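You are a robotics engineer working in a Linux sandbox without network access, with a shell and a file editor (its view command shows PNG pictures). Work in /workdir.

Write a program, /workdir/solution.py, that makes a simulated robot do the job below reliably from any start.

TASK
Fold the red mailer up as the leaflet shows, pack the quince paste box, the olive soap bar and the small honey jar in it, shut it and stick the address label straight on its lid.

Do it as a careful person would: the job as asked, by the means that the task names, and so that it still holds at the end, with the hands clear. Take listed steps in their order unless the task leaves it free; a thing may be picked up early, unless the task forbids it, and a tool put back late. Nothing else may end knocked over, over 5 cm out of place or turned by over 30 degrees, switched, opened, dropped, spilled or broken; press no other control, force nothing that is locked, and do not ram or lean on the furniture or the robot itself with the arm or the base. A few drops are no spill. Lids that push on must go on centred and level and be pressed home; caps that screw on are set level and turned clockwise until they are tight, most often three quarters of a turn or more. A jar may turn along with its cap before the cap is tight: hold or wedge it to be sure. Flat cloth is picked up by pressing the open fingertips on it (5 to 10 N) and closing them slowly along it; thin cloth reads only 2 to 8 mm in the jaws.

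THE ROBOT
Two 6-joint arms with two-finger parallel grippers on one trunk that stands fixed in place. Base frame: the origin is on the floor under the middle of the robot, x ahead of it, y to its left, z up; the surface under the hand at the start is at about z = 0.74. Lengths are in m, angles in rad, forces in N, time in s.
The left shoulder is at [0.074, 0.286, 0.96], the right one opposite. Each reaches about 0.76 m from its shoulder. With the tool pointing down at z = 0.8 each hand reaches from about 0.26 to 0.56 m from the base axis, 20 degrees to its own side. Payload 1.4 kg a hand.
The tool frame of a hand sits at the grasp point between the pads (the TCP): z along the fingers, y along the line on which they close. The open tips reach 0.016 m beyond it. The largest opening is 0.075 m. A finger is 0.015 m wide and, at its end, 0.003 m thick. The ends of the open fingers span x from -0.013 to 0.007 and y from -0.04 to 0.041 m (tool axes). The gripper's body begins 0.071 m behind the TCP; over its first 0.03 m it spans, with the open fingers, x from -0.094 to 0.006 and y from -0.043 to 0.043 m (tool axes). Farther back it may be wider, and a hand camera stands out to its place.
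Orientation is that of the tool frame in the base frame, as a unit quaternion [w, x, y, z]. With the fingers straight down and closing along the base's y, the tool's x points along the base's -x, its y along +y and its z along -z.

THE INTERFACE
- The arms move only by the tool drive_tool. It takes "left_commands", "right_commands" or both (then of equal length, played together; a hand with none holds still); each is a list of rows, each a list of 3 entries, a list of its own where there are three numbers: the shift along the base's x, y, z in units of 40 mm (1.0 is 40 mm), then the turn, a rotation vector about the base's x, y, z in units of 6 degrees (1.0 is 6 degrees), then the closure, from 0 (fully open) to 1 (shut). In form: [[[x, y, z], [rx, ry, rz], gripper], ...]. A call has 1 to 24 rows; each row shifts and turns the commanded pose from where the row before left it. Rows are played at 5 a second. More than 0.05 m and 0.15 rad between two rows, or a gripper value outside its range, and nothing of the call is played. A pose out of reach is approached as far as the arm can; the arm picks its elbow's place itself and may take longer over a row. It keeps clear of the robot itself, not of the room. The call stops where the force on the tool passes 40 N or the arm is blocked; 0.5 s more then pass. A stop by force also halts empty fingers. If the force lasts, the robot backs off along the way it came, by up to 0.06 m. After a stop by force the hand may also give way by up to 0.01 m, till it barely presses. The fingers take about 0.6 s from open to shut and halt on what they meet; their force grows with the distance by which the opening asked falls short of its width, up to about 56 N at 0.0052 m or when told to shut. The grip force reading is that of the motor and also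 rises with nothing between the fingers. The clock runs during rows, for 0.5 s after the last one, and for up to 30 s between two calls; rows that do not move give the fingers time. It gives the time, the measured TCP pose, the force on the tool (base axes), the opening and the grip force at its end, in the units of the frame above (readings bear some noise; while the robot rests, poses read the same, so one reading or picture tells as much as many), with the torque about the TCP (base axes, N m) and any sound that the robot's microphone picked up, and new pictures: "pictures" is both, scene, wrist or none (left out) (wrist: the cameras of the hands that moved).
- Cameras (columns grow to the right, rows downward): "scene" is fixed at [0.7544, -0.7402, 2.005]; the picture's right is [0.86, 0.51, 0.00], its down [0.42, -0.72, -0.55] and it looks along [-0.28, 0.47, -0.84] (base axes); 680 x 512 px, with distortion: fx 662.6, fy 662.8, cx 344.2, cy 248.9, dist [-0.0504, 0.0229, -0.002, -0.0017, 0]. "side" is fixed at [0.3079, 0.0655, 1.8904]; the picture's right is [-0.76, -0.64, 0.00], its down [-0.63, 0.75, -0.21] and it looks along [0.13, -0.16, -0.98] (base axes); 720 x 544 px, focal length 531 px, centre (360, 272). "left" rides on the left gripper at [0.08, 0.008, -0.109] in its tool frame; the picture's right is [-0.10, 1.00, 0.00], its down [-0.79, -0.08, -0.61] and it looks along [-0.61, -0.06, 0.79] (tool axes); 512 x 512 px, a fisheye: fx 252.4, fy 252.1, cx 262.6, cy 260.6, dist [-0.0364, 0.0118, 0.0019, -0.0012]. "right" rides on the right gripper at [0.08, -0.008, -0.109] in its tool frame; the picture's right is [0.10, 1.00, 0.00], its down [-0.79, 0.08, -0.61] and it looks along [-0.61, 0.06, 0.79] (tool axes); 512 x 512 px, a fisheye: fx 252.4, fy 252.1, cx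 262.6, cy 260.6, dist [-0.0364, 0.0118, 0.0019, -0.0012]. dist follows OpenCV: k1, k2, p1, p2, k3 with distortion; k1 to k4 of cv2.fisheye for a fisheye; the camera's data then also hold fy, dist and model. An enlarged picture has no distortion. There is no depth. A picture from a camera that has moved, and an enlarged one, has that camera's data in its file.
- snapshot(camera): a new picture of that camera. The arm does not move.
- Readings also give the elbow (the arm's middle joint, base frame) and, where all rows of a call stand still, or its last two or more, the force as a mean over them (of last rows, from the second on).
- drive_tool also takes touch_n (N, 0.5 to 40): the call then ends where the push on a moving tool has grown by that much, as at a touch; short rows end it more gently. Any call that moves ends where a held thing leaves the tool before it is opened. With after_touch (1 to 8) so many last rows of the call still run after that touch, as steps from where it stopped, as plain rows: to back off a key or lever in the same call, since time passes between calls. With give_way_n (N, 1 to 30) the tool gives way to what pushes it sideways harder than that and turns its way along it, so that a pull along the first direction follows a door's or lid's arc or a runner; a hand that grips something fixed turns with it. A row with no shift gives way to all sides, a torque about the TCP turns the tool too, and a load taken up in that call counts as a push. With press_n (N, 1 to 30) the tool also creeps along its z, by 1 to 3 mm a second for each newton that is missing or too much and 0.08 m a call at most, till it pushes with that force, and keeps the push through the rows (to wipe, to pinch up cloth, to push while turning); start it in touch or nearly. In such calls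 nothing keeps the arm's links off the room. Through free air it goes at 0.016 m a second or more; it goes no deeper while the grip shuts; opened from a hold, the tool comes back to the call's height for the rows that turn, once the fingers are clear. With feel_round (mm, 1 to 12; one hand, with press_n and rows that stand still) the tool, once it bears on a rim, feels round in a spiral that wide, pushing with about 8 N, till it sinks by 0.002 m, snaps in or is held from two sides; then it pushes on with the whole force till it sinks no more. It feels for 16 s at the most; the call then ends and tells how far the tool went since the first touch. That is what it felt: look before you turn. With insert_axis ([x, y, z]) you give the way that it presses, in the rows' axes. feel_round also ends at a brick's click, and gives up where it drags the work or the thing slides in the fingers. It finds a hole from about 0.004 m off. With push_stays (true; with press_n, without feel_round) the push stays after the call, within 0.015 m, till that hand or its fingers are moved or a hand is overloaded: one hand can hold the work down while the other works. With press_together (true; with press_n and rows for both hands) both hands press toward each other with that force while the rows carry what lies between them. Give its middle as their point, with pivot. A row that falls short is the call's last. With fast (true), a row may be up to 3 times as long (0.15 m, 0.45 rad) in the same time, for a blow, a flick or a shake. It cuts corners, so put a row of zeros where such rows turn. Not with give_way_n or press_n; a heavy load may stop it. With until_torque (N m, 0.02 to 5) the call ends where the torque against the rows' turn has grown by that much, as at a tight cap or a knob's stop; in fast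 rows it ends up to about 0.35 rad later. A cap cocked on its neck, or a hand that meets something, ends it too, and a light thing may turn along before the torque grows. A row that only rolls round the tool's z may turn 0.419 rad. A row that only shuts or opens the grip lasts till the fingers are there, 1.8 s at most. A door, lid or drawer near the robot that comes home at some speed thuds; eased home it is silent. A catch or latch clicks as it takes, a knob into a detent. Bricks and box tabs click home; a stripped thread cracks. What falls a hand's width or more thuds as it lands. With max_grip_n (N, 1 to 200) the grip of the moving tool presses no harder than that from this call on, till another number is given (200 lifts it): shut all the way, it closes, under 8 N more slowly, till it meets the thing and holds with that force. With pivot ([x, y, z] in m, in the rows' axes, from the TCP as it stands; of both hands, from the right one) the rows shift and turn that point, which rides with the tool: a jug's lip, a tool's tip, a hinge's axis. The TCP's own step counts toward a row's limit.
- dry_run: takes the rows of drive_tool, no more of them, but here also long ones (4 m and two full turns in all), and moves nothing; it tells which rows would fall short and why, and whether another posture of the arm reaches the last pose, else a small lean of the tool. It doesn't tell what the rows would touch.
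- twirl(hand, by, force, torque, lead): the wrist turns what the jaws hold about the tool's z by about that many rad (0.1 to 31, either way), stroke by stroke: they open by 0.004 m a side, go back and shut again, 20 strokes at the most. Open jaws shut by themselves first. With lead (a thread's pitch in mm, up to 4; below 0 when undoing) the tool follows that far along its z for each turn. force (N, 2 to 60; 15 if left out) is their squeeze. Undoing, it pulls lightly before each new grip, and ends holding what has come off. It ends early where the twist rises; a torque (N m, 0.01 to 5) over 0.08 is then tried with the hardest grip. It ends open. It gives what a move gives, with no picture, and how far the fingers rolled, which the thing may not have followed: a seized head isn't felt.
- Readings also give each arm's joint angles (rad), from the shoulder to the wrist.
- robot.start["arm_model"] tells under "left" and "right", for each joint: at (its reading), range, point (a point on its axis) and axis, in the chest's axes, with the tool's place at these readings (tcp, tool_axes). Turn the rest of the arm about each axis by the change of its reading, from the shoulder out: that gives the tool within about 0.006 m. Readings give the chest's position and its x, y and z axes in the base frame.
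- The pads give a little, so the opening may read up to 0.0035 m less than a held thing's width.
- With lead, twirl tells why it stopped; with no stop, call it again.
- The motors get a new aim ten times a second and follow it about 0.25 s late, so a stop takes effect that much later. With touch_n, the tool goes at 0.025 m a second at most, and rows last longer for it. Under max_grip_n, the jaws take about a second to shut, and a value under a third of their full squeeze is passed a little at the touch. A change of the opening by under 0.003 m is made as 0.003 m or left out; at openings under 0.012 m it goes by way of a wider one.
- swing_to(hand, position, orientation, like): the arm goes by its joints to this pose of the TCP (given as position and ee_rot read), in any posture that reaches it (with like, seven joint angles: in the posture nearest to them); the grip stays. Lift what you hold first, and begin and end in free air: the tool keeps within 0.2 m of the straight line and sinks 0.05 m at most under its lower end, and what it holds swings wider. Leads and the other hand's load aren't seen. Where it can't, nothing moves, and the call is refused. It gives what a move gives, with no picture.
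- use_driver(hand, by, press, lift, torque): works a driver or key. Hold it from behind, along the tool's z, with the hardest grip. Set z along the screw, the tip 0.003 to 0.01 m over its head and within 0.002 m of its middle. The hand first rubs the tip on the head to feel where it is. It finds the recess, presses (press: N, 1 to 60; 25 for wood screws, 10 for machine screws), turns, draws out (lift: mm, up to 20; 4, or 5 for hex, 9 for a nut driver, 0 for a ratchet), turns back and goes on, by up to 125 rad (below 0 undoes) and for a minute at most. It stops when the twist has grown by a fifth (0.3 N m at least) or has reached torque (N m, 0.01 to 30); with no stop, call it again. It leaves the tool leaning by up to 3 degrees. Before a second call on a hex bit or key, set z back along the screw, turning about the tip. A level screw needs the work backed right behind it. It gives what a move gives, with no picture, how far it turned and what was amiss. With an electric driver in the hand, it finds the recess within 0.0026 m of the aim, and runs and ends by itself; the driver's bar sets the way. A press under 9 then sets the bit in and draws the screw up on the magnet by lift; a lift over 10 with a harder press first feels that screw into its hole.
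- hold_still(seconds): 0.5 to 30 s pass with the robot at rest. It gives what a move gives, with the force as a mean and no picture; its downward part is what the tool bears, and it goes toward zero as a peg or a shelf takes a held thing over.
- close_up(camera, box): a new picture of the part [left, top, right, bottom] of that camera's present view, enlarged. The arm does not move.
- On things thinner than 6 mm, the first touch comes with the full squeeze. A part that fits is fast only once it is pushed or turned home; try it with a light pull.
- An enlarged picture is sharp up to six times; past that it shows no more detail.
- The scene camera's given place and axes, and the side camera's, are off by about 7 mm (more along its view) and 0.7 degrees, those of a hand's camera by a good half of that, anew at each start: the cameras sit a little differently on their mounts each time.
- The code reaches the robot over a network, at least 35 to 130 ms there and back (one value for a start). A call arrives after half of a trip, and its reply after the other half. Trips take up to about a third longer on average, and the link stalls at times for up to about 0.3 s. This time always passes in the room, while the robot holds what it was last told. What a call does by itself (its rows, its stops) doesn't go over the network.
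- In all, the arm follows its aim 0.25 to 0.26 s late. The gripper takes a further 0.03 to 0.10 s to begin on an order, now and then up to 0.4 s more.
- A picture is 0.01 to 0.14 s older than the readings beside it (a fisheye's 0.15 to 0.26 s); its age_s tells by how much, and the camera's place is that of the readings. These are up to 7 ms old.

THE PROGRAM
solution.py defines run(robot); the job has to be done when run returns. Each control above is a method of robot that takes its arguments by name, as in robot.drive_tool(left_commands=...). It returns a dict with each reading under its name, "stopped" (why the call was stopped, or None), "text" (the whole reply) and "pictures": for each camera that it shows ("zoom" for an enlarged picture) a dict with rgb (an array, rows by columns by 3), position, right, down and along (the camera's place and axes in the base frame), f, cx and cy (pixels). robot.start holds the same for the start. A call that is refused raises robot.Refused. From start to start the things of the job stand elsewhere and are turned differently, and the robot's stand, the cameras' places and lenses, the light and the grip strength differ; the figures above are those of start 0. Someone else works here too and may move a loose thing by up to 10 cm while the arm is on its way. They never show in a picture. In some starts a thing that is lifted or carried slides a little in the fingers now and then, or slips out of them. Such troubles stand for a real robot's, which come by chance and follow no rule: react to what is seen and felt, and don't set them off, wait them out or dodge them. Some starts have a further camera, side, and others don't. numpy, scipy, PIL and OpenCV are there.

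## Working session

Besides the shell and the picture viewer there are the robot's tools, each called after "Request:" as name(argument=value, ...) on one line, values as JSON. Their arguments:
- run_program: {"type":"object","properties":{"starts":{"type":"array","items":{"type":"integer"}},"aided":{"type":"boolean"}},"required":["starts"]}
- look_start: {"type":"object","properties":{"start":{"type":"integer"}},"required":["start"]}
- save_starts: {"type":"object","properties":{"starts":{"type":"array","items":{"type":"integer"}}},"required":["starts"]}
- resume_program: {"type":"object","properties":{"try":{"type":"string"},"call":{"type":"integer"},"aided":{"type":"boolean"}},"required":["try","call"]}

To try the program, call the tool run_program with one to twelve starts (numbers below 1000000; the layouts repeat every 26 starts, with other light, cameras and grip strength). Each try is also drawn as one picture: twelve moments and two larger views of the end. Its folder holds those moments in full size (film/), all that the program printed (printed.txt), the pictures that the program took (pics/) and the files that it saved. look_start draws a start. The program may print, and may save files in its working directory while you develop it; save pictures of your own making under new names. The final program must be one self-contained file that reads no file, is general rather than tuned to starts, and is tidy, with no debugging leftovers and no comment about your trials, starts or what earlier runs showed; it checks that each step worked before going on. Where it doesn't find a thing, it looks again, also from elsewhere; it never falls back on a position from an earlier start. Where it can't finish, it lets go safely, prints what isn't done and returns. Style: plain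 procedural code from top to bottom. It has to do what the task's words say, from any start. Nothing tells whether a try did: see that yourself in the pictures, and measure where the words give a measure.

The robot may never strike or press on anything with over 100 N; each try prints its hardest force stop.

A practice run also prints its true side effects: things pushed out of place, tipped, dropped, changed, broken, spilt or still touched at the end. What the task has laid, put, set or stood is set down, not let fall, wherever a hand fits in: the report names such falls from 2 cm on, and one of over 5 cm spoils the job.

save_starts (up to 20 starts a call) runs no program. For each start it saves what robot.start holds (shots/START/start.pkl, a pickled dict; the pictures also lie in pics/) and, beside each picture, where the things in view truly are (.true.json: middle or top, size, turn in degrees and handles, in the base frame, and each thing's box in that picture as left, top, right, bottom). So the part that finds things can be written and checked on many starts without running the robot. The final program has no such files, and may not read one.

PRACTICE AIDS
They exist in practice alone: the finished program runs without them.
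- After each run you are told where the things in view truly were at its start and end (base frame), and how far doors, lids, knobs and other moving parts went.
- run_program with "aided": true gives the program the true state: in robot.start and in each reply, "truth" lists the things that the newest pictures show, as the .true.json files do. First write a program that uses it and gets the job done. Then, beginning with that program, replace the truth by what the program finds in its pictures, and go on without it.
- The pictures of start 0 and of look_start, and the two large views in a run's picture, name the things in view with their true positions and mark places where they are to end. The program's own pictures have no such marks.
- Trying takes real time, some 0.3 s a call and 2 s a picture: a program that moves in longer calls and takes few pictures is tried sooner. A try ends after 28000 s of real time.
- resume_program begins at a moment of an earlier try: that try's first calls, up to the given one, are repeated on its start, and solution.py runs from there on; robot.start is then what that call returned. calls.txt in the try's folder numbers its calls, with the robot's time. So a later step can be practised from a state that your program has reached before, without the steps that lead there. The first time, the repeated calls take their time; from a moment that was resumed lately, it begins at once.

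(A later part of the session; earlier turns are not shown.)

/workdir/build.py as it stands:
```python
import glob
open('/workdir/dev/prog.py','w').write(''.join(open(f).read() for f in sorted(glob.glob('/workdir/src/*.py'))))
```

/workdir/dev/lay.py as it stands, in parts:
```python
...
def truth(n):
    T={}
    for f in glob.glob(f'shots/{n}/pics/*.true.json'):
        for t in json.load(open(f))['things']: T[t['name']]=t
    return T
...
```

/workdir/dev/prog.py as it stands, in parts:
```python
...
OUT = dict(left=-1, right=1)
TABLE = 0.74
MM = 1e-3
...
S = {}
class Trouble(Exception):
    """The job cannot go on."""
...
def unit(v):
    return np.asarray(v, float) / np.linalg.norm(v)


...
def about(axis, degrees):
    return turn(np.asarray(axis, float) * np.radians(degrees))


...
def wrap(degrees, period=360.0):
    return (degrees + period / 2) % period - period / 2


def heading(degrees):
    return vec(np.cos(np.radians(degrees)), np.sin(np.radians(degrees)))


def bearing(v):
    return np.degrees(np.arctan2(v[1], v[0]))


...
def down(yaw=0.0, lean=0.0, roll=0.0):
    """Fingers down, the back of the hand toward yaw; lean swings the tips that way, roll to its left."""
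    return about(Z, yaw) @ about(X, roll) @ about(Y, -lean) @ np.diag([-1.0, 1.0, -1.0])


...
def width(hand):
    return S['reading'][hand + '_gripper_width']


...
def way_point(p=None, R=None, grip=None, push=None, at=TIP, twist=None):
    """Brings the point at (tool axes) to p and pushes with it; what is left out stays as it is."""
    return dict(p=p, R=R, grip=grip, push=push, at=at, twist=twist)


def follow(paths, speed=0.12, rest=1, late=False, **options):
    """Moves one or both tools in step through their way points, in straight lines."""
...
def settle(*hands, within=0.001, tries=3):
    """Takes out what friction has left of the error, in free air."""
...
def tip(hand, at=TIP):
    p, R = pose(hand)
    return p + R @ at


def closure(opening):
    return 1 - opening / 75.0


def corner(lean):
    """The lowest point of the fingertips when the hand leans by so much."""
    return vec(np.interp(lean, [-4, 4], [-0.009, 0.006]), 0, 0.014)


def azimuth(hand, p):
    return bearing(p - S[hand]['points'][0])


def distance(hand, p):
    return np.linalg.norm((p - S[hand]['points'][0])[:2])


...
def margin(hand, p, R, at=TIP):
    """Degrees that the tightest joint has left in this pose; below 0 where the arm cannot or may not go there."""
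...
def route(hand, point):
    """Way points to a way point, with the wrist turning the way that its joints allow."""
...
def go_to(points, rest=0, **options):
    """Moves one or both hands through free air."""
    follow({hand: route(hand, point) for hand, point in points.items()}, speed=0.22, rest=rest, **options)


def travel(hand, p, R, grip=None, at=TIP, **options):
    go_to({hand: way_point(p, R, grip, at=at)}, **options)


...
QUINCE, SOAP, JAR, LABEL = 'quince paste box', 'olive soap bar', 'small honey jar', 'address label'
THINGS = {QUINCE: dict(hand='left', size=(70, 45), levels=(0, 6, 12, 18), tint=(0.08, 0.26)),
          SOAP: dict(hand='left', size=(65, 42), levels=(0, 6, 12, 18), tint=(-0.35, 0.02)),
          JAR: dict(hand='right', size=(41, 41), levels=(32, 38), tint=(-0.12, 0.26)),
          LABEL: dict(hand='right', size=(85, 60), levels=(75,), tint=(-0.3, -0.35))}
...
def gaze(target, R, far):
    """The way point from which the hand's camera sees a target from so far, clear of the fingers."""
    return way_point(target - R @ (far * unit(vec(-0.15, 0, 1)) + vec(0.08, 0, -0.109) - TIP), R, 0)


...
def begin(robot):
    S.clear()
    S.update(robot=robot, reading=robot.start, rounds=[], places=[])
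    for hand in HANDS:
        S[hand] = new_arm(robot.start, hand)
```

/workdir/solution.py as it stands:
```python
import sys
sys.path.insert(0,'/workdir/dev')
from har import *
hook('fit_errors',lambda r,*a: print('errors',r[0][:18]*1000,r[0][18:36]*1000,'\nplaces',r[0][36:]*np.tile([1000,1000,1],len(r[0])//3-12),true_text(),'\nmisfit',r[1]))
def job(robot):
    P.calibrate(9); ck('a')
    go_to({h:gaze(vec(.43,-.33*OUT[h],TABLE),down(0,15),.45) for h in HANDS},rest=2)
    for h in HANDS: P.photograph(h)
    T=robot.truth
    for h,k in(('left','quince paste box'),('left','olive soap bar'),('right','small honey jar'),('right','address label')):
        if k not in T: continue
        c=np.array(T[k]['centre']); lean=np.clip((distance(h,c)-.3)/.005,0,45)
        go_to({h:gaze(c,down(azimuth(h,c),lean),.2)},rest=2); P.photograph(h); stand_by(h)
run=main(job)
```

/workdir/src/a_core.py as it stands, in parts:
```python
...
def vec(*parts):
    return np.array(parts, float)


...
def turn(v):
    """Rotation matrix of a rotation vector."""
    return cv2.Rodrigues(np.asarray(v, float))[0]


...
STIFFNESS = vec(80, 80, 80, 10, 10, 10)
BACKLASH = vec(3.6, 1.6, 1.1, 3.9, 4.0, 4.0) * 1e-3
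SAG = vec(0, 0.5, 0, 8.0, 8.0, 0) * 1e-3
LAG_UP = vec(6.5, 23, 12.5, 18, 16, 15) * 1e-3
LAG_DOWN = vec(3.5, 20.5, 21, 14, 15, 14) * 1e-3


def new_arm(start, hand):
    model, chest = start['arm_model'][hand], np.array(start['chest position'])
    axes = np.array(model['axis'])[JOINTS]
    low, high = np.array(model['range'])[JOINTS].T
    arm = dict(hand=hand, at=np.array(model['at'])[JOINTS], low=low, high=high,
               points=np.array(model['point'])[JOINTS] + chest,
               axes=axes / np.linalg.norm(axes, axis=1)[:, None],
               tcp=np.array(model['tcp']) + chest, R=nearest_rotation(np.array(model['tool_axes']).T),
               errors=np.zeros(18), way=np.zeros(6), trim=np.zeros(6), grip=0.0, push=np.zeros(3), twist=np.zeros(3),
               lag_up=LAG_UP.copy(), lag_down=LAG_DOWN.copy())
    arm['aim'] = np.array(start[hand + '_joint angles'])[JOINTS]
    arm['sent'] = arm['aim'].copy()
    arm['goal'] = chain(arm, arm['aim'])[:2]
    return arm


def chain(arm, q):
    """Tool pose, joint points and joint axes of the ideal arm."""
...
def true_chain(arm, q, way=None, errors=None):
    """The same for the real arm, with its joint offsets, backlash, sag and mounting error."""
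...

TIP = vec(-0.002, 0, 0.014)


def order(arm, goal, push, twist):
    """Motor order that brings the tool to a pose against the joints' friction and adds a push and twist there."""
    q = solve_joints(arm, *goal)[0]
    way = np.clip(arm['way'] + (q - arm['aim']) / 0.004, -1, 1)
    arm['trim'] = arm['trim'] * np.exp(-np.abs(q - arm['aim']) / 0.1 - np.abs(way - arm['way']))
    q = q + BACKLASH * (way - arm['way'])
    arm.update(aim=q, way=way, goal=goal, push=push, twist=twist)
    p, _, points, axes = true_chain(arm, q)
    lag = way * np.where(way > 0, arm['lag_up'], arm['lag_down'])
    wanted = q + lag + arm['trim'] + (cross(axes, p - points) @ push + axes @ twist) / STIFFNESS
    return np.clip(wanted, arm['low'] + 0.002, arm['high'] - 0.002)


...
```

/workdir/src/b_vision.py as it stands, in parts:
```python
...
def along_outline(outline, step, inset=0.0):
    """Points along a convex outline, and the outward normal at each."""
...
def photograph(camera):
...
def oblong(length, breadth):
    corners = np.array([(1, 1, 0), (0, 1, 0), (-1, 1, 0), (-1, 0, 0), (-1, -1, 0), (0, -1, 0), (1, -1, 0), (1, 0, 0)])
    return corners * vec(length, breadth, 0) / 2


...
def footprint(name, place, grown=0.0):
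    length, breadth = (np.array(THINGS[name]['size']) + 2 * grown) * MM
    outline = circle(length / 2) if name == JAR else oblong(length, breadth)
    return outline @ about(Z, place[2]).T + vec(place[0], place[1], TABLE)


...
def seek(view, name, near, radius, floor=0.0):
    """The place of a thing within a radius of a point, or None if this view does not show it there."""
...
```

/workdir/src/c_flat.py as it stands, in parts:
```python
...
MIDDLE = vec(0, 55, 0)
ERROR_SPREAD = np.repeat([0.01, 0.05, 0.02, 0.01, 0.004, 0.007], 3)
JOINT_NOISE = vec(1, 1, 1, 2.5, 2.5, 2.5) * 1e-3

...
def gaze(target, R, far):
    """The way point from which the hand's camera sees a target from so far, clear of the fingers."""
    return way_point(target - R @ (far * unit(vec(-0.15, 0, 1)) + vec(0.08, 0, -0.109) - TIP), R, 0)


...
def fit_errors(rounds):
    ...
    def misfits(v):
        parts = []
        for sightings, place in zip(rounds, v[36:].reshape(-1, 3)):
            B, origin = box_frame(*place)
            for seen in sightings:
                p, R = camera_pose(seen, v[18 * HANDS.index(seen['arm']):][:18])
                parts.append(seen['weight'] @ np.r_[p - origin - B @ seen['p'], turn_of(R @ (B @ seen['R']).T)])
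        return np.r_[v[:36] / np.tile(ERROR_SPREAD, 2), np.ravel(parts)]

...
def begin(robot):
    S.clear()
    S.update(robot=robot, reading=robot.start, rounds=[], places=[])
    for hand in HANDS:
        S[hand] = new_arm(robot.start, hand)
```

```bash
cd /workdir; for r in 059 060 061 069 070 073; do echo "--- $r"; grep -v '^import\|^sys\|^from\|^@main\|^def run' runs/${r}_start6/solution.py | cut -c1-260; grep -v 'curl\|bend\|^tuck' runs/${r}_start6/printed.txt | cut -c1-150 | head -16; done
```

```text
--- 059
    begin(robot,'/workdir/runs/058_start6/ck_h.pkl'); true_box()
    lock_side('left'); ck('i')
    travel('left',at_side('left',200,-25,130),mirrored('left',0,20,10),1)
    leave_base('right'); stow(*HANDS); true_box(); ck('j')
    S['robot'].hold_still(seconds=5); print(angles())
    S['robot'].snapshot(camera='scene')
low [-85  -3   5] e [ 0 -7 -2] w34 F=88 lf=90 rf=90 lb=90 LO=89 LT=98 LI=60 RO=90 RT=93 RI=86 box[470, 21, 741] y-91 t0 
foot [-92   1   9] e [ 2 -3  1] w9 F=88 lf=90 rf=90 lb=90 LO=90 LT=74 LI=106 RO=90 RT=93 RI=86 box[472, 20, 741] y-91 t0 
up [-94   6  23] e [ 1  1 -2] w15 F=88 lf=90 rf=90 lb=90 LO=90 LT=79 LI=100 RO=90 RT=93 RI=86 box[472, 20, 741] y-91 t0 
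full [-94   6  23] e [ 1  1 -2] w9 F=88 lf=90 rf=90 lb=90 LO=90 LT=79 LI=101 RO=90 RT=93 RI=86 box[472, 20, 742] y-91 t0 
drag [-93   1  19] e [ 2 -3 -6] w9 F=88 lf=90 rf=90 lb=90 LO=90 LT=79 LI=101 RO=90 RT=93 RI=86 box[472, 20, 741] y-91 t0 
over [-93   5  81] e [ 0 -2 -2] w0 F=88 lf=90 rf=90 lb=90 LO=90 LT=80 LI=100 RO=90 RT=93 RI=86 box[472, 20, 741] y-91 t0 
  ~~ call 210 heard: click, click
press [-92   0  66] e [ 1 -7 -5] w0 F=89 lf=90 rf=90 lb=90 LO=90 LT=91 LI=88 RO=90 RT=93 RI=87 box[472, 20, 741] y-91 t0 
== ck i call 211 t=440.8 real=27
== ck j call 214 t=446.9 real=31
lf=90 rf=90 lb=90 LO=90 LT=91 LI=88 RO=90 RT=93 box[472, 20, 741] y-91 t0
== ck z call 216 t=446.9 real=35
--- 060
    begin(robot,'/workdir/runs/059_start6/ck_j.pkl'); true_box()
    carry(.41,.03,-90); true_box(); print(angles()); ck('k')
    pack('quince paste box',(.555,.309),170); true_box(); pack('olive soap bar',(.338,.341),68); true_box(); pack('small honey jar',(.404,-.472),0); true_box()
    for k in SLOTS:
        t=S['robot'].truth[k]; B,o=S['box']; print(k,B.T@(np.array(t['centre'])-o)*1000,t['yaw'],t['tilt'])
    ck('l')
    travel('right',spot(0,-30,230),held(90,0),0); S['robot'].snapshot(camera='right'); stow('right')
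pinch [ -3 -65  31] e [-3 -3 -2] w3 F=90 B=89 lf=90 LO=90 LT=91 LI=88 RO=90 RT=93 RI=87 lid=-7 box[469, 21, 742] y-91 t0 
turned [  0 -62  33] e [0 0 0] w3 F=90 B=89 lf=90 LO=90 LT=91 LI=88 RO=90 RT=93 RI=87 lid=-7 box[410, 26, 743] y-90 t0 
F=90 lf=90 LO=90 LT=91 LI=88 RO=90 RT=93 RI=87 box[410, 26, 741] y-90 t0
== ck k call 228 t=471.4 real=27
grip [-285  148    8] e [-2  1  1] w44 B=89 lf=90 LO=90 LT=91 LI=88 RO=90 RT=93 RI=87 box[410, 26, 741] y-90 t0 
set [-40  13  15] e [3 6 4] w41 F=90 B=90 lf=90 LO=90 LT=92 LI=87 RT=93 RI=87 lid=-8 lw=1 box[406, -38, 752] y-94 t6 
grip [-380  -95    4] e [ 0 -2 -1] w42 lf=90 LO=90 LT=92 LI=87 RO=90 RT=93 RI=87 lid=-8 tk=13 box[406, -40, 741] y-94 t0 
set [ 30 -22   8] e [ 0 -3 -1] w42 F=90 B=90 lf=90 LO=90 LT=92 LI=87 RO=90 RT=93 RI=87 lid=-8 box[403, -40, 741] y-94 t0 
grip [429  33  14] e [-3 -5 -5] w36 lf=90 LO=90 LT=92 LI=87 RO=90 RT=93 RI=87 lw=1 box[400, -40, 741] y-94 t0 
set [44 29 17] e [ 6 -4 -5] w36 F=89 B=90 LO=90 LT=92 LI=87 RO=90 RT=93 RI=87 lid=-7 box[400, -40, 741] y-94 t0 
quince paste box [-120.9    8.9   22. ] 179.0 90
olive soap bar [ 24.2 -17.4  12. ] -94.0 0
small honey jar [44.9 33.1 22. ] -83.0 0
== ck l call 280 t=564.0 real=129
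  File "solution.py", line 12, in run
    travel('right',spot(0,-30,230),held(90,0),0); S['robot'].snapshot(camera='right'); stow('right')
--- 061
    begin(robot,'/workdir/runs/060_start6/ck_k.pkl'); true_box()
    pack('quince paste box',(.555,.309),170); true_box(); pack('olive soap bar',(.338,.341),68); true_box(); pack('small honey jar',(.404,-.472),0); true_box()
    for k in SLOTS:
        t=S['robot'].truth[k]; B,o=S['box']; print(k,B.T@(np.array(t['centre'])-o)*1000,t['yaw'],t['tilt'])
    ck('l')
    crease_wings(); true_box(); ck('m'); tuck_wings(); ck('n')
grip [-285  147    8] e [-2  0  0] w44 B=89 rf=90 LO=90 LT=91 LI=88 RO=90 RT=93 RI=87 box[410, 26, 741] y-90 t0 
set [-45   3   9] e [-2 -4 -2] w44 F=90 B=89 rf=90 LO=90 LT=91 LI=88 RO=90 RI=87 lid=-7 box[409, 27, 741] y-91 t0 
grip [-309  -81    5] e [ 2 -3 -1] w42 F=90 rf=90 LO=90 LT=91 LI=88 RO=90 RT=93 RI=87 box[407, 31, 741] y-92 t0 
set [ 31 -19   8] e [ 1 -1  0] w42 F=90 B=90 rf=90 LO=90 LT=91 LI=88 RO=90 RT=93 RI=87 lid=-7 box[406, 30, 741] y-93 t0 
grip [504  27  16] e [ 1 -4 -3] w36 F=89 B=90 LO=90 LT=91 LI=88 RT=93 lid=-8 tk=13 box[402, 30, 741] y-93 t0 
set [41 28 19] e [ 5 -3 -3] w36 F=89 B=90 rf=90 LO=90 LI=88 RO=90 RT=93 RI=87 lid=-8 box[402, 30, 741] y-93 t0 
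quince paste box [-44.2   2.7  12. ] 178.0 0
olive soap bar [ 27.9 -16.6  12. ] -92.0 0
small honey jar [42.5 30.2 22. ] -80.0 0
== ck l call 280 t=566.5 real=106
pinch [-121   65  144] e [ 1 -1  0] w2 LO=90 LT=91 LI=88 RO=90 RT=93 RI=87 lid=-2 tk=13 box[401, 31, 742] y-93 t0 
pinch [123  64 139] e [ 1 -1 -5] w2 LO=90 LT=91 LI=88 RO=90 RT=93 RI=87 lid=-2 tk=13 box[401, 31, 742] y-93 t0 
  !! call 284 stopped stopped in row 20 (left hand): the arm was blocked (arm near the other arm); the commanded pose is now the measured one
  ~~ call 284 stops so far: 1
  File "solution.py", line 11, in run
    crease_wings(); true_box(); ck('m'); tuck_wings(); ck('n')
--- 069
def beta(): return 90-S['robot'].truth['lid']['now']
    begin(robot,'/workdir/runs/061_start6/ck_l.pkl'); true_box(); S['quiet']=1
    hold_rim('right'); true_box(); crease_wing('left',beta()); leave_rim('right'); true_box(); hold_rim('left'); true_box(); crease_wing('right',beta()); true_box(); crease_tuck('right',beta()); true_box(); ck('m')
    enter_wings(); true_box(); ck('n'); shut_lid(beta()); ck('o'); press_lid()
hold [ 96 -24  35] e [ 0 -3 -9] w41 lid=-8 box[402, 30, 741] y-93 t0 
pinch [-125   73  139] e [ 0 -1 -7] w2 lid=-8 box[402, 30, 741] y-93 t0 
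turned [-62  26 139] e [ 1 -4 -6] w2 lid=-1 lw=128 tk=13 box[400, 30, 742] y-91 t0 
off [-141  -13  192] e [-1  4  3] w30 lid=-6 lw=71 tk=13 box[398, 31, 742] y-90 t0 
hold [-95 -27  39] e [ 0 -6 -6] w41 lw=71 box[398, 19, 741] y-93 t0 
pinch [124  70 144] e [-1  0 -2] w2 lid=-6 lw=71 box[398, 19, 741] y-93 t0 
turned [ 61  31 144] e [-1  1 -1] w2 lw=71 rw=130 tk=13 box[398, 20, 741] y-93 t0 
off [140 -15 194] e [0 2 5] w30 lid=-5 lw=71 rw=73 tk=13 box[395, 19, 741] y-95 t0 
hold [ 16  68 216] e [ 1  0 -3] w2 lid=-6 lw=71 rw=73 tk=13 box[395, 19, 741] y-95 t0 
turned [ 14  78 175] e [-1 -2 -1] w2 B=86 lid=-18 lw=71 rw=73 tk=106 box[396, 19, 742] y-95 t0 
== ck m call 305 t=634.0 real=116
lowered [ 17 -15 180] e [ 2  2 -2] w2 lid=17 lw=71 rw=73 tk=63 box[393, 20, 742] y-94 t0 
fork [-92  25 136] e [-6  5 -3] w37 lid=16 lw=71 rw=73 tk=64 box[391, 19, 741] y-94 t0 
off [ 57 -73 190] e [-1 -1 -2] w40 lid=10 lw=71 rw=73 tk=60 box[380, 17, 741] y-91 t0 
fork [ 87  19 134] e [ 1  0 -4] w37 lid=9 lw=72 rw=77 tk=60 box[369, 21, 741] y-90 t0 
wings [-69  14 136] e [ 2 -3 -1] w37 lid=7 lw=114 rw=126 tk=60 box[362, 18, 741] y-91 t0 
--- 070
def beta(): return 90-S['robot'].truth['lid']['now']
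    begin(robot,'/workdir/runs/069_start6/ck_m.pkl'); true_box(); S['quiet']=1
    lower_lid(); true_box(); enter_wings(beta()); true_box(); ck('n'); shut_lid(beta()); ck('o'); press_lid()
lowered [ 17 -20 176] e [ 2  1 -3] w2 lid=20 lw=71 rw=73 tk=62 box[394, 19, 741] y-94 t0 
off [ 56 -48 215] e [-2  1  5] w40 lid=7 lw=71 rw=73 tk=60 box[394, 19, 741] y-94 t0 
fork [-90  35 141] e [-2 -2 -6] w40 lid=10 lw=79 rw=80 tk=60 box[394, 20, 741] y-94 t0 
wings [-70  33 143] e [ 3 -3 -4] w40 lid=9 lw=111 rw=113 tk=60 box[390, 20, 741] y-94 t0 
wings [-67 -13 118] e [ 4 -5  3] w40 lid=36 lw=106 rw=111 tk=60 box[374, 20, 741] y-94 t0 
wings [-69 -28  87] e [ 3 -7  0] w40 lid=62 lw=102 rw=104 tk=60 box[374, 20, 741] y-94 t0 
wings [-72 -28  85] e [ 2 -7 -2] w40 lid=63 lw=96 rw=101 tk=60 box[374, 20, 741] y-94 t0 
wings [-119   18  140] e [0 3 1] w40 lid=38 lw=87 rw=87 tk=60 box[375, 20, 741] y-94 t0 
== ck n call 317 t=669.2 real=60
stop [ 5 70 51] e [ 0 -2 -7] w0 lid=38 lw=87 rw=87 box[375, 20, 741] y-94 t0 
   stop [ 0.7 -3.2 -6.7]
   stop [ 0.1 -3.2 -4.1]
   stop [-0.4 -3.2 -1.7]
   stop [-0.1 -3.4 -0.1]
   stop [ 1.2 -4.6  0.2]
   stop [  0.7 -12.    1.2]
--- 073
def beta(): return 90-S['robot'].truth['lid']['now']
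    begin(robot,'/workdir/runs/070_start6/ck_n.pkl'); true_box(); S['quiet']=1
    shut_lid(52); ck('o'); press_lid()
stop [ 5 69 52] e [ 0 -2 -6] w0 lid=38 lw=87 rw=87 tk=60 box[375, 20, 741] y-94 t0 
== ck o call 331 t=696.5 real=33
free [  1 -48  92] e [2 4 0] w51 lid=74 lw=89 rw=89 tk=102 box[373, 20, 741] y-94 t0 
half [ -2 -62  76] e [-1 -4 -5] w60 lid=85 lw=89 rw=89 tk=94 box[370, 21, 741] y-94 t0 
pressed [ -3 -68  64] e [-2 -4 -4] w69 lid=91 lw=89 rw=89 tk=88 box[370, 21, 741] y-94 t0 
done [ -3 -63 139] e [-2  2  1] w70 lid=91 lw=89 rw=89 tk=88 box[370, 21, 741] y-94 t0 
later [ -1 -62 141] e [0 2 3] w70 lid=91 lw=89 rw=89 tk=88 box[370, 21, 741] y-94 t0 
== ck z call 337 t=734.0 real=69
```

```bash
cd /workdir; python3 - <<'EOF'
import re
p='src/a_core.py'; s=open(p).read()
s=s.replace("BACKLASH = vec(3.6, 1.6, 1.1, 3.9, 4.0, 4.0) * 1e-3\nSAG = vec(0, 0.5, 0, 8.0, 8.0, 0) * 1e-3\n",
"BACKLASH = vec(2.1, 1.4, 0.8, 1.6, 2.1, 4.1) * 1e-3\nSAG = vec(0, 3.5, 0, 9.0, 9.0, 0) * 1e-3\n")
s=s.replace("LAG_DOWN = vec(3.5, 20.5, 21, 14, 15, 14) * 1e-3\n","""LAG_DOWN = vec(3.5, 20.5, 21, 14, 15, 14) * 1e-3
# An arm's errors are its joints' offsets, its foot's turn and shift, and its camera's shift and turn.
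USUAL_ERRORS = np.r_[np.zeros(6), 0, -0.02, 0, 0, 0, -0.003, np.zeros(6)]
ERROR_SPREAD = np.repeat([0.008, 0.04, 0.009, 0.006, 0.004, 0.005], 3)
""")
s=s.replace("errors=np.zeros(18), way=np.zeros(6), trim=np.zeros(6), grip=0.0, push=np.zeros(3), twist=np.zeros(3),\n               lag_up=LAG_UP.copy(), lag_down=LAG_DOWN.copy())",
"errors=USUAL_ERRORS, way=np.zeros(6), trim=np.zeros(6), grip=0.0, push=np.zeros(3), twist=np.zeros(3))")
s=s.replace("arm['lag_up']","LAG_UP").replace("arm['lag_down']","LAG_DOWN")
s=s.replace("arm['goal'] = chain(arm, arm['aim'])[:2]","arm['goal'] = true_chain(arm, arm['aim'])[:2]")
s=s.replace("TIP = vec(-0.002, 0, 0.014)\n","TIP = vec(-0.002, 0, 0.014)\nEYE = vec(0.08, 0, -0.109)\n")
open(p,'w').write(s)
p='src/c_flat.py'; s=open(p).read()
s=s.replace("ERROR_SPREAD = np.repeat([0.01, 0.05, 0.02, 0.01, 0.004, 0.007], 3)\n","")
s=s.replace("v[:36] / np.tile(ERROR_SPREAD, 2)","(v[:36] - np.tile(USUAL_ERRORS, 2)) / np.tile(ERROR_SPREAD, 2)")
s=s.replace("vec(0.08, 0, -0.109) - TIP","EYE - TIP")
s=s.replace("S.update(robot=robot, reading=robot.start, rounds=[], places=[])","S.update(robot=robot, reading=robot.start, rounds=[], places=[], things={})")
open(p,'w').write(s)
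EOF
grep -n "def " dev/geom.py; sed -n 1,40p dev/geom.py | cut -c1-220; cat dev/v2.py
```

```text
5:def mir(p): return [(-x,y) for x,y in p]
20:def frames(ang):
26:def hull_cloud(V,step=2.0):
37:def cloud(w=0): return np.vstack([FING+[0,w/2,0],FING*[1,-1,1]-[0,w/2,0],BODY])
38:def pdist(P,k,T):
44:def placed(wp,w=None):
47:def near(wp,ang,lim=8,skip=()):
55:def between(a,b,t):
58:def draw(items,out,views=((0,0),(90,0),(0,90)),K=1.3,c=(60,20,70),size=330):
73:def setup(x=.46,y=.12,yaw=-90):
77:def world(wp):
79:def ik(hand,wp):
83:def arm_ok(hand,wp,other=None):
"""offline: hand cloud against box panels (box frame, mm)"""
import numpy as np, cv2
from core import *
from scipy.spatial import ConvexHull
def mir(p): return [(-x,y) for x,y in p]
EAR=[(95,66),(147.5,66),(151.5,70),(151.5,106.5),(127.6,119.7),(95,122)]
WING=[(87,127),(96,128.8),(116,142.7),(130,160.3),(140.3,177.5),(140.3,218.2),(87,237)]
# name: parent, hinge point, outward dir, polygon (flat coords)
PAN={'base':(None,None,None,[(-98.3,-61.5),(98.3,-61.5),(98.3,61.5),(-98.3,61.5)]),
 'F':('base',(0,-61.5),(0,-1),[(-95,-61.5),(95,-61.5),(95,-124.4),(-95,-124.4)]),
 'B':('base',(0,61.5),(0,1),[(-95,61.5),(95,61.5),(95,124.6),(-95,124.6)]),
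 'lid':('B',(0,124.6),(0,1),[(-87.5,124.6),(87.5,124.6),(87.5,244.3),(-87.5,244.3)]),
 'tk':('lid',(0,244.3),(0,1),[(-82,244.3),(82,244.3),(82,280),(76,294),(62,300),(-62,300),(-76,294),(-82,280)])}
for s,a,A in((1,'r','R'),(-1,'l','L')):
    m=lambda P,e=1:[(s*x,e*y) for x,y in P]
    PAN[a+'f']=('F',(s*95,0),(s,0),m(EAR,-1)); PAN[a+'b']=('B',(s*95,0),(s,0),m(EAR)); PAN[a+'w']=('lid',(s*87,0),(s,0),m(WING))
    PAN[A+'O']=('base',(s*98.3,0),(s,0),m([(98.3,-62.4),(161.3,-62.4),(161.3,62.4),(98.3,62.4)]))
    PAN[A+'T']=(A+'O',(s*161.3,0),(s,0),m([(161.3,-58.4),(168,-58.4),(168,58.4),(161.3,58.4)]))
    PAN[A+'I']=(A+'T',(s*168,0),(s,0),m([(168,-58.4),(228.3,-55),(231.5,-43),(231.5,43),(228.3,55),(168,58.4)]))
def frames(ang):
    T={'base':(np.eye(3),np.zeros(3))}
    for k,(par,h,u,_) in PAN.items():
        if par:
            R0,t0=T[par]; r=about(np.cross([*u,0],Z),ang.get(k,0)); h=vec(*h,1.5); T[k]=R0@r,t0+R0@(h-r@h)
    return T
def hull_cloud(V,step=2.0):
    V=np.array(V,float); H=ConvexHull(V); P=[]
    for a,b,c in V[H.simplices]:
        n=int(max(np.linalg.norm(a-b),np.linalg.norm(a-c),np.linalg.norm(b-c))/step)+1
        i,j=np.mgrid[:n+1,:n+1].reshape(2,-1); k=i+j<=n; P.append(a+np.outer(i[k]/n,b-a)+np.outer(j[k]/n,c-a))
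    P=np.vstack(P); return P[np.unique((P/step*1.5).round().astype(int),axis=0,return_index=True)[1]]
SEC=[(14,-9,6,3),(8,-9,6,4.5),(-40,-60,6,15),(-55,-97,6,20),(-71,-100,6,22)]
sec=lambda z,a,b,t:[(x,y,z) for x in(a,b) for y in(0,t)]
FING=np.vstack([hull_cloud(sec(*SEC[i])+sec(*SEC[i+1]),1.5 if i<2 else 3) for i in range(4)])
BODY=np.vstack([hull_cloud([(x,y,z) for x in(-94,6) for y in(-43,43) for z in(-71,-101)],4),hull_cloud([(x,y,z) for x in(-75,-13) for y in(-31,31) for z in(-101,-190)],6),
   hull_cloud([(x,y,z) for x in(62,100) for y in(-22,22) for z in(-100,-140)],5),hull_cloud([(x,y,z) for x in(-13,80) for y in(-8,8) for z in(-140,-150)],6)])
def cloud(w=0): return np.vstack([FING+[0,w/2,0],FING*[1,-1,1]-[0,w/2,0],BODY])
def pdist(P,k,T):
    R,t=T[k]; q=(P-t)@R; poly=np.array(PAN[k][3],float); c=poly.mean(0); d=np.full(len(q),-1e9)
    for a,b in zip(poly,np.roll(poly,-1,0)):
import sys,pickle; sys.path.insert(0,'dev')
from har import *; from show import *; from lay import truth
ims=[]
for n in (6,9,13,3):
    L=pickle.load(open(f'runs/076_start{n}/shots.pkl','rb')); C=pickle.load(open(f'runs/076_start{n}/ck_z.pkl','rb')); S.update(C); T=truth(n)
    m=T['red mailer']; dy=wrap(S['mailer'][2]-m['yaw']); print('start',n,'gauge yaw',dy)
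    for j,name in enumerate((QUINCE,SOAP,JAR,LABEL)):
        t=T[name]; c=S['mailer'][:2]+(about(Z,dy)@(np.array(t['centre'])-m['centre']))[:2]; yaw=t['yaw']+dy+90*(name==LABEL); s=''
        for i,sh in enumerate(L[1:]):
            v=load_view(sh); v['p'],v['R']=camera_pose(v,S[v['arm']]['errors'])
            if v['arm']!=THINGS[name]['hand']: continue
            close=i==len(L)-5+j
            t0=time.time(); x=seek(v,name,c if close else (.45,-.33*OUT[v['arm']]),.1 if close else .33)
            s+=' |'+'*'*close+(' -' if x is None else f' {(x[0]-c[0])*1000:.0f} {(x[1]-c[1])*1000:.0f}'+('' if name==JAR else f' {wrap(x[2]-yaw,180):.1f}'))
            if close and x is not None:
                v['rgb']=np.dstack([likeness(v,name,vec(*c,.76))*100+128]*3)*.6+v['rgb']*.4; ims.append(overlay(v,None,outlines=[footprint(name,x)+THINGS[name]['levels'][-1]*MM*Z],k=3))
        print(name[:6],s,f'{time.time()-t0:.1f}s')
sheet(ims,'pics/m.png',8,200)
```

```bash
cd /workdir; cat > src/d_goods.py <<'EOF'


# ---------------------------------------------------------------- room on the table

FEEDER = vec(-43, -60, 0), vec(99, 60, 78)
# For each stage: where the mailer lies, the farthest it may move left, a disc (y, radius) and an oblong that must be clear.
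ROOMS = dict(flat=((0.4, 0.0), 0.09, (0.055, 0.285), ((-0.03, -0.255), (0.125, 0.365))),
             ears=((0.465, 0.04), 0.12, (0, 0.25), ((-0.05, -0.275), (0.09, 0.295))),
             wall=((0.465, 0.04), 0.2, (0, 0), ((-0.05, -0.37), (0.09, 0))),
             shut=((0.425, 0.02), 0.06, (0, 0.2), ((-0.12, -0.23), (0.06, 0.25))))


def room_gap(stage, where, points):
    """How far points lie outside the room that a stage of the work needs."""
    (ahead, radius), (low, high) = ROOMS[stage][2:]
    local = points[:, :2] - where
    return min((np.linalg.norm(local - (0, ahead), axis=1) - radius).min(), np.maximum(low - local, local - high).max(1).min())


def plan_stages():
    """Chooses for each stage where the mailer is to lie, clear of the label's feeder."""
    x, y, yaw = S['things'][LABEL]
    outline = along_outline(oblong(*(FEEDER[1] - FEEDER[0])[:2]) + np.mean(FEEDER, 0), 15)[0]
    outline = outline * MM @ about(Z, yaw).T + vec(x, y, 0)
    S['stages'] = {}
    for stage, (where, limit, *_) in ROOMS.items():
        where = vec(*where)
        while room_gap(stage, where, outline) < 0.02 and where[1] < limit:
            where[1] += 0.005
        S['stages'][stage] = where


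def in_the_way(name, place, grown=0.0):
    return any(room_gap(stage, where, footprint(name, place, grown)) < 0.005 for stage, where in S['stages'].items())


def gap_to_others(name, points):
    """How near points come to the other things on the table."""
    gaps = [1.0]
    for other, (x, y, yaw) in S['things'].items():
        if other != name:
            size = vec(*THINGS[other]['size'], 2 * THINGS[other]['levels'][-1])
            low, high = FEEDER if other == LABEL else (-size / 2, size / 2)
            local = (points - vec(x, y, TABLE)) @ about(Z, yaw) / MM
            gaps.append(np.linalg.norm(np.maximum(np.maximum(low - local, local - high), 0), axis=1).min() * MM)
    return min(gaps)


def hand_points(point):
    """Points on the fingers, the body and the camera of a hand at a way point."""
    half = 37.5 * (1 - point['grip'])
    fingers = [(x, side * (half + thick), z) for z, back, thick in ((14, -9, 3), (-13, -34, 10), (-40, -60, 15), (-55, -97, 20))
               for x in (back, 6) for side in (-1, 1)]
    body = [(x, y, -71) for x in (-94, -44, 6) for y in (-60, 0, 60)]
    camera = [(x, y, z) for x in (62, 100) for y in (-22, 22) for z in (-100, -140)]
    return point['p'] + (np.array(fingers + body + camera) * MM - point['at']) @ point['R'].T


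def ease(hand, name, *points):
    """The room (degrees or mm) that way points leave to the arm's joints and to things but this one; below 0: too little."""
    room = min(12, min(gap_to_others(name, hand_points(point)) for point in points) / MM - 10)
    for point in points:
        if room >= 0:
            room = min(room, margin(hand, point['p'], point['R'], point['at']) - 3)
    return room


# ---------------------------------------------------------------- finding and handling the goods

GOODS = {QUINCE: dict(slot=(-43, 4, 90), lean=32, squeeze=8, reads=44),
         SOAP: dict(slot=(26, -19, 0), lean=10, squeeze=8, reads=42),
         JAR: dict(slot=(37, 29, 90), lean=40, squeeze=14, reads=36)}
SURVEYS = (0.44, 0.33), (0.33, 0.38), (0.58, 0.3), (0.42, 0.05)


def top_of(name, place):
    return vec(place[0], place[1], TABLE + THINGS[name]['levels'][-1] * MM)


def look_at(hand, target, far):
    """A picture of a point, from about so far."""
    points = [gaze(target, down(azimuth(hand, target) + yaw, lean), far + more)
              for more in (0, 0.06, 0.12) for lean in (15, 0, 30, 45, -15, -30) for yaw in (0, -40, 40)]
    for point in points:
        if ease(hand, None, point) > 1:
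            go_to({hand: point}, rest=2)
            return photograph(hand)
    return photograph(hand)


def find(name):
    """Looks for a thing where it was last seen, then all over its side of the table, and measures it from near by."""
    hand = THINGS[name]['hand']
    for survey in (None,) + SURVEYS * 2:
        place = S['things'].get(name)
        if survey:
            near = vec(survey[0], -survey[1] * OUT[hand], TABLE)
            place = seek(look_at(hand, near, 0.42), name, near, 0.3)
        for _ in range(2):
            if place is not None:
                before, place = place, seek(look_at(hand, top_of(name, place), 0.21), name, place, 0.12)
                if place is not None and np.linalg.norm((place - before)[:2]) < 0.03:
                    S['things'][name] = place
                    return place
    raise Trouble(f'the {name} is not found')


def grasp_point(name, place, lean, height=0.0, opening=75.0):
    """The hand at a thing, or so many mm over it, with its back toward the place's bearing."""
    level = max(4, THINGS[name]['levels'][-1] - 24) + height
    p = vec(*(place[:2] - 0.003 * heading(place[2])), TABLE + level * MM)
    return way_point(p, down(place[2], lean), closure(opening), 0 * Z, corner(lean))


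def grasp_ease(name, place, lean):
    return ease(THINGS[name]['hand'], name, grasp_point(name, place, lean), grasp_point(name, place, lean, 60))


def choose_grasp(name, place, leans):
    """The hand's bearing and lean for picking a thing up, or None."""
    if name == JAR:
        yaws = [(azimuth('right', top_of(name, place)) + skew, abs(skew) / 30) for skew in range(-90, 91, 15)]
    else:
        yaws = [(place[2] + end + skew, abs(skew) / 2) for end in (0, 180) for skew in (0, -10, 10, -20, 20)]
    options = [(grasp_ease(name, vec(*place[:2], yaw), lean), cost + lean / 30, yaw, lean) for yaw, cost in yaws for lean in leans]
    options = [(room - cost, yaw, lean) for room, cost, yaw, lean in options if room >= 0]
    return max(options)[1:] if options else None


def holds(name):
    return abs(width(THINGS[name]['hand']) / MM - GOODS[name]['reads'] - 1.5) < 7


def pick_up(name, leans):
    """Lifts a thing a little. Returns the hand's lean, or None if no grasp with such a lean reaches it."""
    hand = THINGS[name]['hand']
    for _ in range(5):
        place = find(name)
        grasp = choose_grasp(name, place, leans)
        if grasp is None:
            return None
        yaw, lean = grasp
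        go_to({hand: grasp_point(name, vec(*place[:2], yaw), lean, 60)}, rest=2)
        seen = seek(photograph(hand), name, place, 0.03)
        if seen is None or np.linalg.norm((seen - place)[:2]) > 0.012 or abs(wrap(seen[2] - place[2], 180)) > 8:
            continue
        at = lambda height, opening: grasp_point(name, vec(*seen[:2], yaw), lean, height, opening)
        follow({hand: [at(THINGS[name]['levels'][-1] * 0.4 + 20, 75)]}, rest=0)
        settle(hand)
        follow({hand: [at(0, 75)]}, speed=0.06)
        follow({hand: [at(0, 0)]}, rest=4, max_grip_n=GOODS[name]['squeeze'])
        if holds(name):
            follow({hand: [at(25, 0)]}, speed=0.08)
            if holds(name):
                return lean
        follow({hand: [way_point(grip=0), at(70, 75)]}, max_grip_n=200)
    raise Trouble(f'the {name} cannot be picked up')


def set_down(name, place, lean, floor=0.0):
    """Lowers the held thing from close over a place, lets it go and lifts the hand off it."""
    hand = THINGS[name]['hand']
    at = lambda height, opening=0: grasp_point(name, place, lean, floor + height, opening)
    settle(hand)
    follow({hand: [at(0), {**at(0), 'push': -1.5 * Z}]}, speed=0.04, rest=2, carrying=True)
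    opening = THINGS[name]['size'][1] + 11
    follow({hand: [at(0, opening)]}, rest=2, max_grip_n=200)
    follow({hand: [at(45, opening)]}, rest=0)


def choose_parking(name, lean):
    """A free place for the held thing, out of the way, where the grasp for packing reaches it."""
    hand, now = THINGS[name]['hand'], S['things'][name]
    nearest = min([0.375] + [place[0] for other, place in S['things'].items() if other != LABEL])
    places = [vec(x, -y * OUT[hand], yaw * OUT[hand]) for x in np.arange(nearest, 0.59, 0.025)
              for y in np.arange(0.3, 0.49 if hand == 'left' else 0.55, 0.02) for yaw in (0, -30, -60, 30)]
    places.sort(key=lambda place: np.linalg.norm((place - now)[:2]) + abs(place[2]) / 600)
    for least in 6, 0:
        for place in places:
            if not in_the_way(name, place, 8) and gap_to_others(name, footprint(name, place)) > 0.035 and \
                    min(grasp_ease(name, place, lean), grasp_ease(name, place, GOODS[name]['lean'])) >= least:
                return place
    raise Trouble(f'there is no free place for the {name}')


def outward(hand, p, least=0.0):
    """The hand's attitude for touching a point, leaning out as far as the reach needs, and its lowest point then."""
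    lean = np.clip((distance(hand, p) - 0.39) / 0.0042, least, 45)
    return down(azimuth(hand, p), lean), corner(lean)


def press_on(hand, p, R, press, at=TIP, height=0.06):
    """Brings the shut fingers down on a point and keeps pressing."""
    travel(hand, p + height * Z, R, 1, at)
    follow({hand: [way_point(p + lift * Z, at=at) for lift in (0.015, 0.005, 0)] + [way_point(push=-press * Z, at=at)]})


def slide(hand, p, shift):
    """Presses on a flat thing at a point and draws it along; the fingers slip, so they go farther."""
    end = p + 1.4 * shift
    R, at = outward(hand, max(p, end, key=lambda point: distance(hand, point)))
    press_on(hand, p, R, 4, at)
    follow({hand: [way_point(push=2.2 * unit(shift) - 4 * Z, at=at), way_point(end, at=at)]}, speed=0.08)
    follow({hand: [way_point(tip(hand, at), push=0 * Z, at=at), way_point(tip(hand, at) + 0.06 * Z, at=at)]}, rest=0)


def park(name):
    """Moves a thing out of the way, to where it is easy to take."""
    hand = THINGS[name]['hand']
    lean = pick_up(name, (0, 15, 30, 45))
    start = top_of(name, S['things'][name])
    if lean is None:
        return slide(hand, start, 0.06 * unit(vec(0.4, -0.36 * OUT[hand], start[2]) - start))
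    place = choose_parking(name, lean)
    between = np.linspace(vec(*start[:2], TABLE + 0.06), vec(*place[:2], TABLE + 0.06), 20)
    height = 25 if gap_to_others(name, between) > 0.1 or hand == 'left' else 100
    follow({hand: [way_point(tip(hand) + (height - 25) * MM * Z)]}, rest=0, carrying=True)
    follow({hand: route(hand, grasp_point(name, place, lean, height, 0)) + [grasp_point(name, place, lean, 20, 0)]}, rest=0,
           carrying=True)
    set_down(name, place, lean)
    S['things'][name] = place
EOF
python3 build.py; cat > dev/o1.py <<'EOF'
import sys,pickle,time; sys.path.insert(0,'dev')
from har import *; from lay import truth
class R: pass
for n in range(20):
    r=R(); r.start=pickle.load(open(f'shots/{n}/start.pkl','rb')); P.begin(r); T=truth(n); t0=time.time()
    for k in THINGS:
        if k in T: S['things'][k]=vec(*T[k]['centre'][:2],wrap(T[k]['yaw']+90*(k==LABEL),180))
    plan_stages(); s=f'{n} '+' '.join(f'{v[1]*1000:.0f}' for v in S['stages'].values())
    for k in GOODS:
        if k not in T: s+=' | ?'; continue
        pl=S['things'][k]; way_=in_the_way(k,pl); g=choose_grasp(k,pl,[GOODS[k]['lean']]); s+=f' | {k[:3]} '
        if way_ or g is None:
            g2=choose_grasp(k,pl,(0,15,30,45)); s+=('W' if way_ else 'G')
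            if g2 is None: s+=f' DRAG d={distance(THINGS[k]["hand"],top_of(k,pl)):.2f} m={margin(THINGS[k]["hand"],top_of(k,pl),*outward(THINGS[k]["hand"],top_of(k,pl))):.0f}'; g2=(0,30)
            try: q=choose_parking(k,g2[1]); s+=f' l{g2[1]} ->{q[0]:.2f},{q[1]:.2f},{q[2]:.0f}'; S['things'][k]=q
            except Trouble: s+=' NOPLACE'
        else: s+='ok'
    print(s,f'{time.time()-t0:.0f}s')
EOF
python3 dev/o1.py
```

```text
0 0 40 105 20 | qui W l0 ->0.34,0.46,0 | oli W l0 ->0.44,0.40,0 | sma ok 3s
1 0 40 40 20 | qui ok | oli ok | sma W l15 ->0.38,-0.30,0 2s
2 0 45 100 20 | qui W l0 ->0.36,0.42,0 | oli W l45 ->0.56,0.38,-30 | sma ok 5s
3 0 40 45 20 | qui ok | oli W l0 ->0.37,0.40,0 | sma G l0 ->0.37,-0.54,0 3s
4 0 40 40 20 | qui W l0 ->0.53,0.42,0 | oli W l0 ->0.40,0.40,0 | sma ok 2s
5 0 40 40 20 | qui W l0 ->0.48,0.42,0 | oli W l0 ->0.33,0.40,0 | sma ok 2s
6 0 40 40 20 | qui W l15 ->0.59,0.38,0 | oli W l0 ->0.34,0.40,0 | sma ok 2s
7 0 40 40 20 | qui W l0 ->0.36,0.42,0 | oli W l0 ->0.47,0.40,0 | sma ok 2s
8 0 40 40 20 | qui W l0 ->0.37,0.42,0 | oli W l0 ->0.49,0.40,0 | sma G DRAG d=0.29 m=51 l30 ->0.37,-0.32,0 3s
9 0 40 40 20 | qui W l0 ->0.50,0.42,0 | oli G l45 ->0.38,0.40,0 | sma W l0 ->0.38,-0.30,0 4s
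10 0 40 45 20 | qui W l0 ->0.51,0.42,0 | oli W l0 ->0.34,0.40,0 | sma ok 2s
11 0 40 70 20 | qui W l15 ->0.59,0.38,0 | oli W l0 ->0.31,0.38,0 | sma W l15 ->0.59,-0.32,-30 3s
12 35 55 150 20 | qui W l0 ->0.47,0.44,0 | oli W l0 ->0.32,0.42,0 | sma ok 2s
13 65 85 180 20 | qui W l0 ->0.33,0.46,30 | oli W l0 ->0.45,0.48,0 | sma W l0 ->0.33,-0.30,-60 3s
14 0 40 85 20 | qui W l0 ->0.44,0.42,0 | oli W l30 ->0.56,0.40,0 | sma ok 2s
15 0 40 90 20 | qui ok | oli W l0 ->0.43,0.40,0 | sma ok 1s
16 0 40 40 20 | qui W l0 ->0.36,0.42,0 | oli W l0 ->0.48,0.40,0 | sma ok 2s
17 0 40 90 20 | qui ok | oli W l0 ->0.41,0.40,0 | sma W l0 ->0.36,-0.30,0 2s
18 0 40 120 20 | qui W l0 ->0.52,0.42,0 | oli W l0 ->0.34,0.40,0 | sma W l0 ->0.37,-0.30,0 2s
19 0 40 40 20 | qui ok | oli ok | sma ok 1s
```

```bash
cd /workdir; cat > /tmp/o2.py <<'EOF'
import sys,pickle,time; sys.path.insert(0,'dev')
from har import *; from lay import truth
class R: pass
for n in range(20):
    r=R(); r.start=pickle.load(open(f'shots/{n}/start.pkl','rb')); P.begin(r); T=truth(n)
    for k in THINGS:
        if k in T: S['things'][k]=vec(*T[k]['centre'][:2],wrap(T[k]['yaw']+90*(k==LABEL),180))
    pl=S['things'][JAR]; L=S['things'][LABEL]; loc=(vec(*(pl-L)[:2],0)@about(Z,L[2]))*1000
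    if np.linalg.norm(loc)<140:
      print(n,pl[:2]*1000,loc[:2])
      if n==8:
        for skew in range(-110,111,20):
            yaw=azimuth('right',top_of(JAR,pl))+skew; s=''
            for lean in(-15,0,15,30,45):
                w=grasp_point(JAR,vec(*pl[:2],yaw),lean,0,62); s+=f' | {gap_to_others(JAR,hand_points(w))*1000:3.0f} {margin("right",w["p"],w["R"],w["at"]):3.0f}'
            print(skew,s)
EOF
python3 /tmp/o2.py
```

```text
3 [ 247. -275.] [-117.8   72.1]
6 [ 404. -472.] [-106.4  -75.8]
8 [ 291. -481.] [-80.3 -40.6]
-110  |   1  23 |   3  16 |   2   7 |   0  -1 |   0  -1
-90  |   0  43 |   0  36 |   0  28 |   0  17 |   0   3
-70  |   0  50 |   0  51 |   0  45 |   0  40 |   0  30
-50  |   0  44 |   0  54 |   0  43 |   0  34 |   0  27
-30  |   0  39 |   0  56 |   0  42 |   0  28 |   0  16
-10  |   0  37 |   0  56 |   0  42 |   0  -1 |   8  -1
10  |   0  37 |   0  56 |   0  -1 |   9  -1 |  20  -1
30  |   0  39 |   0  56 |   5  -1 |  21  -1 |  31  -1
50  |   0  44 |   0  54 |   6  -1 |  11  -1 |  19  -1
70  |   0  50 |   0  51 |   0  -1 |   0  -1 |   7  -1
90  |   0  43 |   0  36 |   0  28 |   0  17 |   0  -1
110  |   0  23 |   0  16 |   0   7 |   0  -1 |   0  -1
15 [ 341. -347.] [-102.1    7.9]
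```

```bash
cd /workdir; python3 - <<'EOF'
p='src/d_goods.py'; s=open(p).read()
s=s.replace("FEEDER = vec(-43, -60, 0), vec(99, 60, 78)\n","""# The room that each thing takes up about its place (mm): the label's is its own and its feeder's.
BLOCKS = {QUINCE: [((-35, -23, 0), (35, 23, 18))], SOAP: [((-33, -21, 0), (33, 21, 18))], JAR: [((-22, -22, 0), (22, 22, 38))],
          LABEL: [((-43, -30, 70), (0, 30, 78)), ((-19, -60, 0), (99, 60, 78))]}
""")
s=s.replace("""    outline = along_outline(oblong(*(FEEDER[1] - FEEDER[0])[:2]) + np.mean(FEEDER, 0), 15)[0]
    outline = outline * MM @ about(Z, yaw).T + vec(x, y, 0)
""","""    outline = np.vstack([along_outline(oblong(*(high - low)[:2]) + (low + high) / 2, 15)[0] for low, high in np.array(BLOCKS[LABEL])])
    outline = outline * MM @ about(Z, yaw).T + vec(x, y, 0)
""")
s=s.replace("""        if other != name:
            size = vec(*THINGS[other]['size'], 2 * THINGS[other]['levels'][-1])
            low, high = FEEDER if other == LABEL else (-size / 2, size / 2)
            local = (points - vec(x, y, TABLE)) @ about(Z, yaw) / MM
""","""        local = (points - vec(x, y, TABLE)) @ about(Z, yaw) / MM
        for low, high in BLOCKS[other] if other != name else ():
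""")
s=s.replace("""    half = 37.5 * (1 - point['grip'])
    fingers = [(x, side * (half + thick), z) for z, back, thick in ((14, -9, 3), (-13, -34, 10), (-40, -60, 15), (-55, -97, 20))
               for x in (back, 6) for side in (-1, 1)]
""","""    half, levels = 37.5 * (1 - point['grip']), vec(-71, -55, -40, 14)
    fingers = [(x, side * (half + np.interp(z, levels, (22, 20, 15, 3))), z) for z in range(-70, 15, 12)
               for x in np.linspace(np.interp(z, levels, (-100, -97, -60, -9)), 6, 4) for side in (-1, 1)]
""")
s=s.replace("/ MM - 10)\n","/ MM - 7)\n")
s=s.replace("for skew in range(-90, 91, 15)]","for skew in range(-105, 106, 15)]")
s=s.replace("""def grasp_point(name, place, lean, height=0.0, opening=75.0):
    \"\"\"The hand at a thing, or so many mm over it, with its back toward the place's bearing.\"\"\"
    level = max(4, THINGS[name]['levels'][-1] - 24) + height
    p = vec(*(place[:2] - 0.003 * heading(place[2])), TABLE + level * MM)
    return way_point(p, down(place[2], lean), closure(opening), 0 * Z, corner(lean))
""","""def grasp_point(name, place, lean, height=0.0, opening=None):
    \"\"\"The hand at a thing, or so many mm over it, with its back toward the place's bearing.\"\"\"
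    level = max(4, THINGS[name]['levels'][-1] - 24) + height
    p = vec(*(place[:2] - 0.003 * heading(place[2])), TABLE + level * MM)
    return way_point(p, down(place[2], lean), closure(GOODS[name]['opening'] if opening is None else opening), 0 * Z, corner(lean))
""")
s=s.replace("lean=32, squeeze=8, reads=44","lean=32, opening=75, squeeze=8, reads=44").replace("lean=10, squeeze=8, reads=42","lean=10, opening=75, squeeze=8, reads=42").replace("lean=40, squeeze=14, reads=36","lean=40, opening=62, squeeze=14, reads=36")
s=s.replace("at = lambda height, opening: grasp_point","at = lambda height, opening=None: grasp_point").replace("* 0.4 + 20, 75)]","* 0.4 + 20)]").replace("[at(0, 75)]","[at(0)]").replace("[way_point(grip=0), at(70, 75)]","[way_point(grip=at(0)['grip']), at(70)]")
open(p,'w').write(s)
EOF
python3 build.py; python3 /tmp/o2.py | sed -n 3,16p;  python3 dev/o1.py | grep -n 'DRAG\|NOPL\| G '
```

```text
8 [ 291. -481.] [-80.3 -40.6]
-110  |  25  23 |  22  16 |  12   7 |   0  -1 |   0  -1
-90  |  17  43 |  13  36 |   8  28 |   0  17 |   0   3
-70  |  12  50 |   5  51 |   0  45 |   0  40 |   0  30
-50  |   0  44 |   0  54 |   0  43 |   0  34 |   0  27
-30  |   0  39 |   0  56 |   0  42 |   0  28 |   0  16
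-10  |   0  37 |   0  56 |   0  42 |   0  -1 |   8  -1
10  |   0  37 |   0  56 |   0  -1 |   5  -1 |  20  -1
30  |   0  39 |   0  56 |   0  -1 |  17  -1 |  34  -1
50  |   0  44 |   0  54 |   6  -1 |  24  -1 |  41  -1
70  |   0  50 |   0  51 |   0  -1 |  14  -1 |  28  -1
90  |   0  43 |   0  36 |   0  28 |  10  17 |  21  -1
110  |   0  23 |   0  16 |   0   7 |   0  -1 |   9  -1
15 [ 341. -347.] [-102.1    7.9]
4:3 0 40 45 20 | qui ok | oli W l0 ->0.37,0.40,0 | sma G l0 ->0.37,-0.54,0 5s
9:8 0 40 40 20 | qui W l0 ->0.37,0.42,0 | oli W l0 ->0.49,0.40,0 | sma G l0 ->0.29,-0.54,-60 4s
10:9 0 40 40 20 | qui W l0 ->0.50,0.42,0 | oli G l45 ->0.38,0.40,0 | sma W l0 ->0.38,-0.30,0 5s
```

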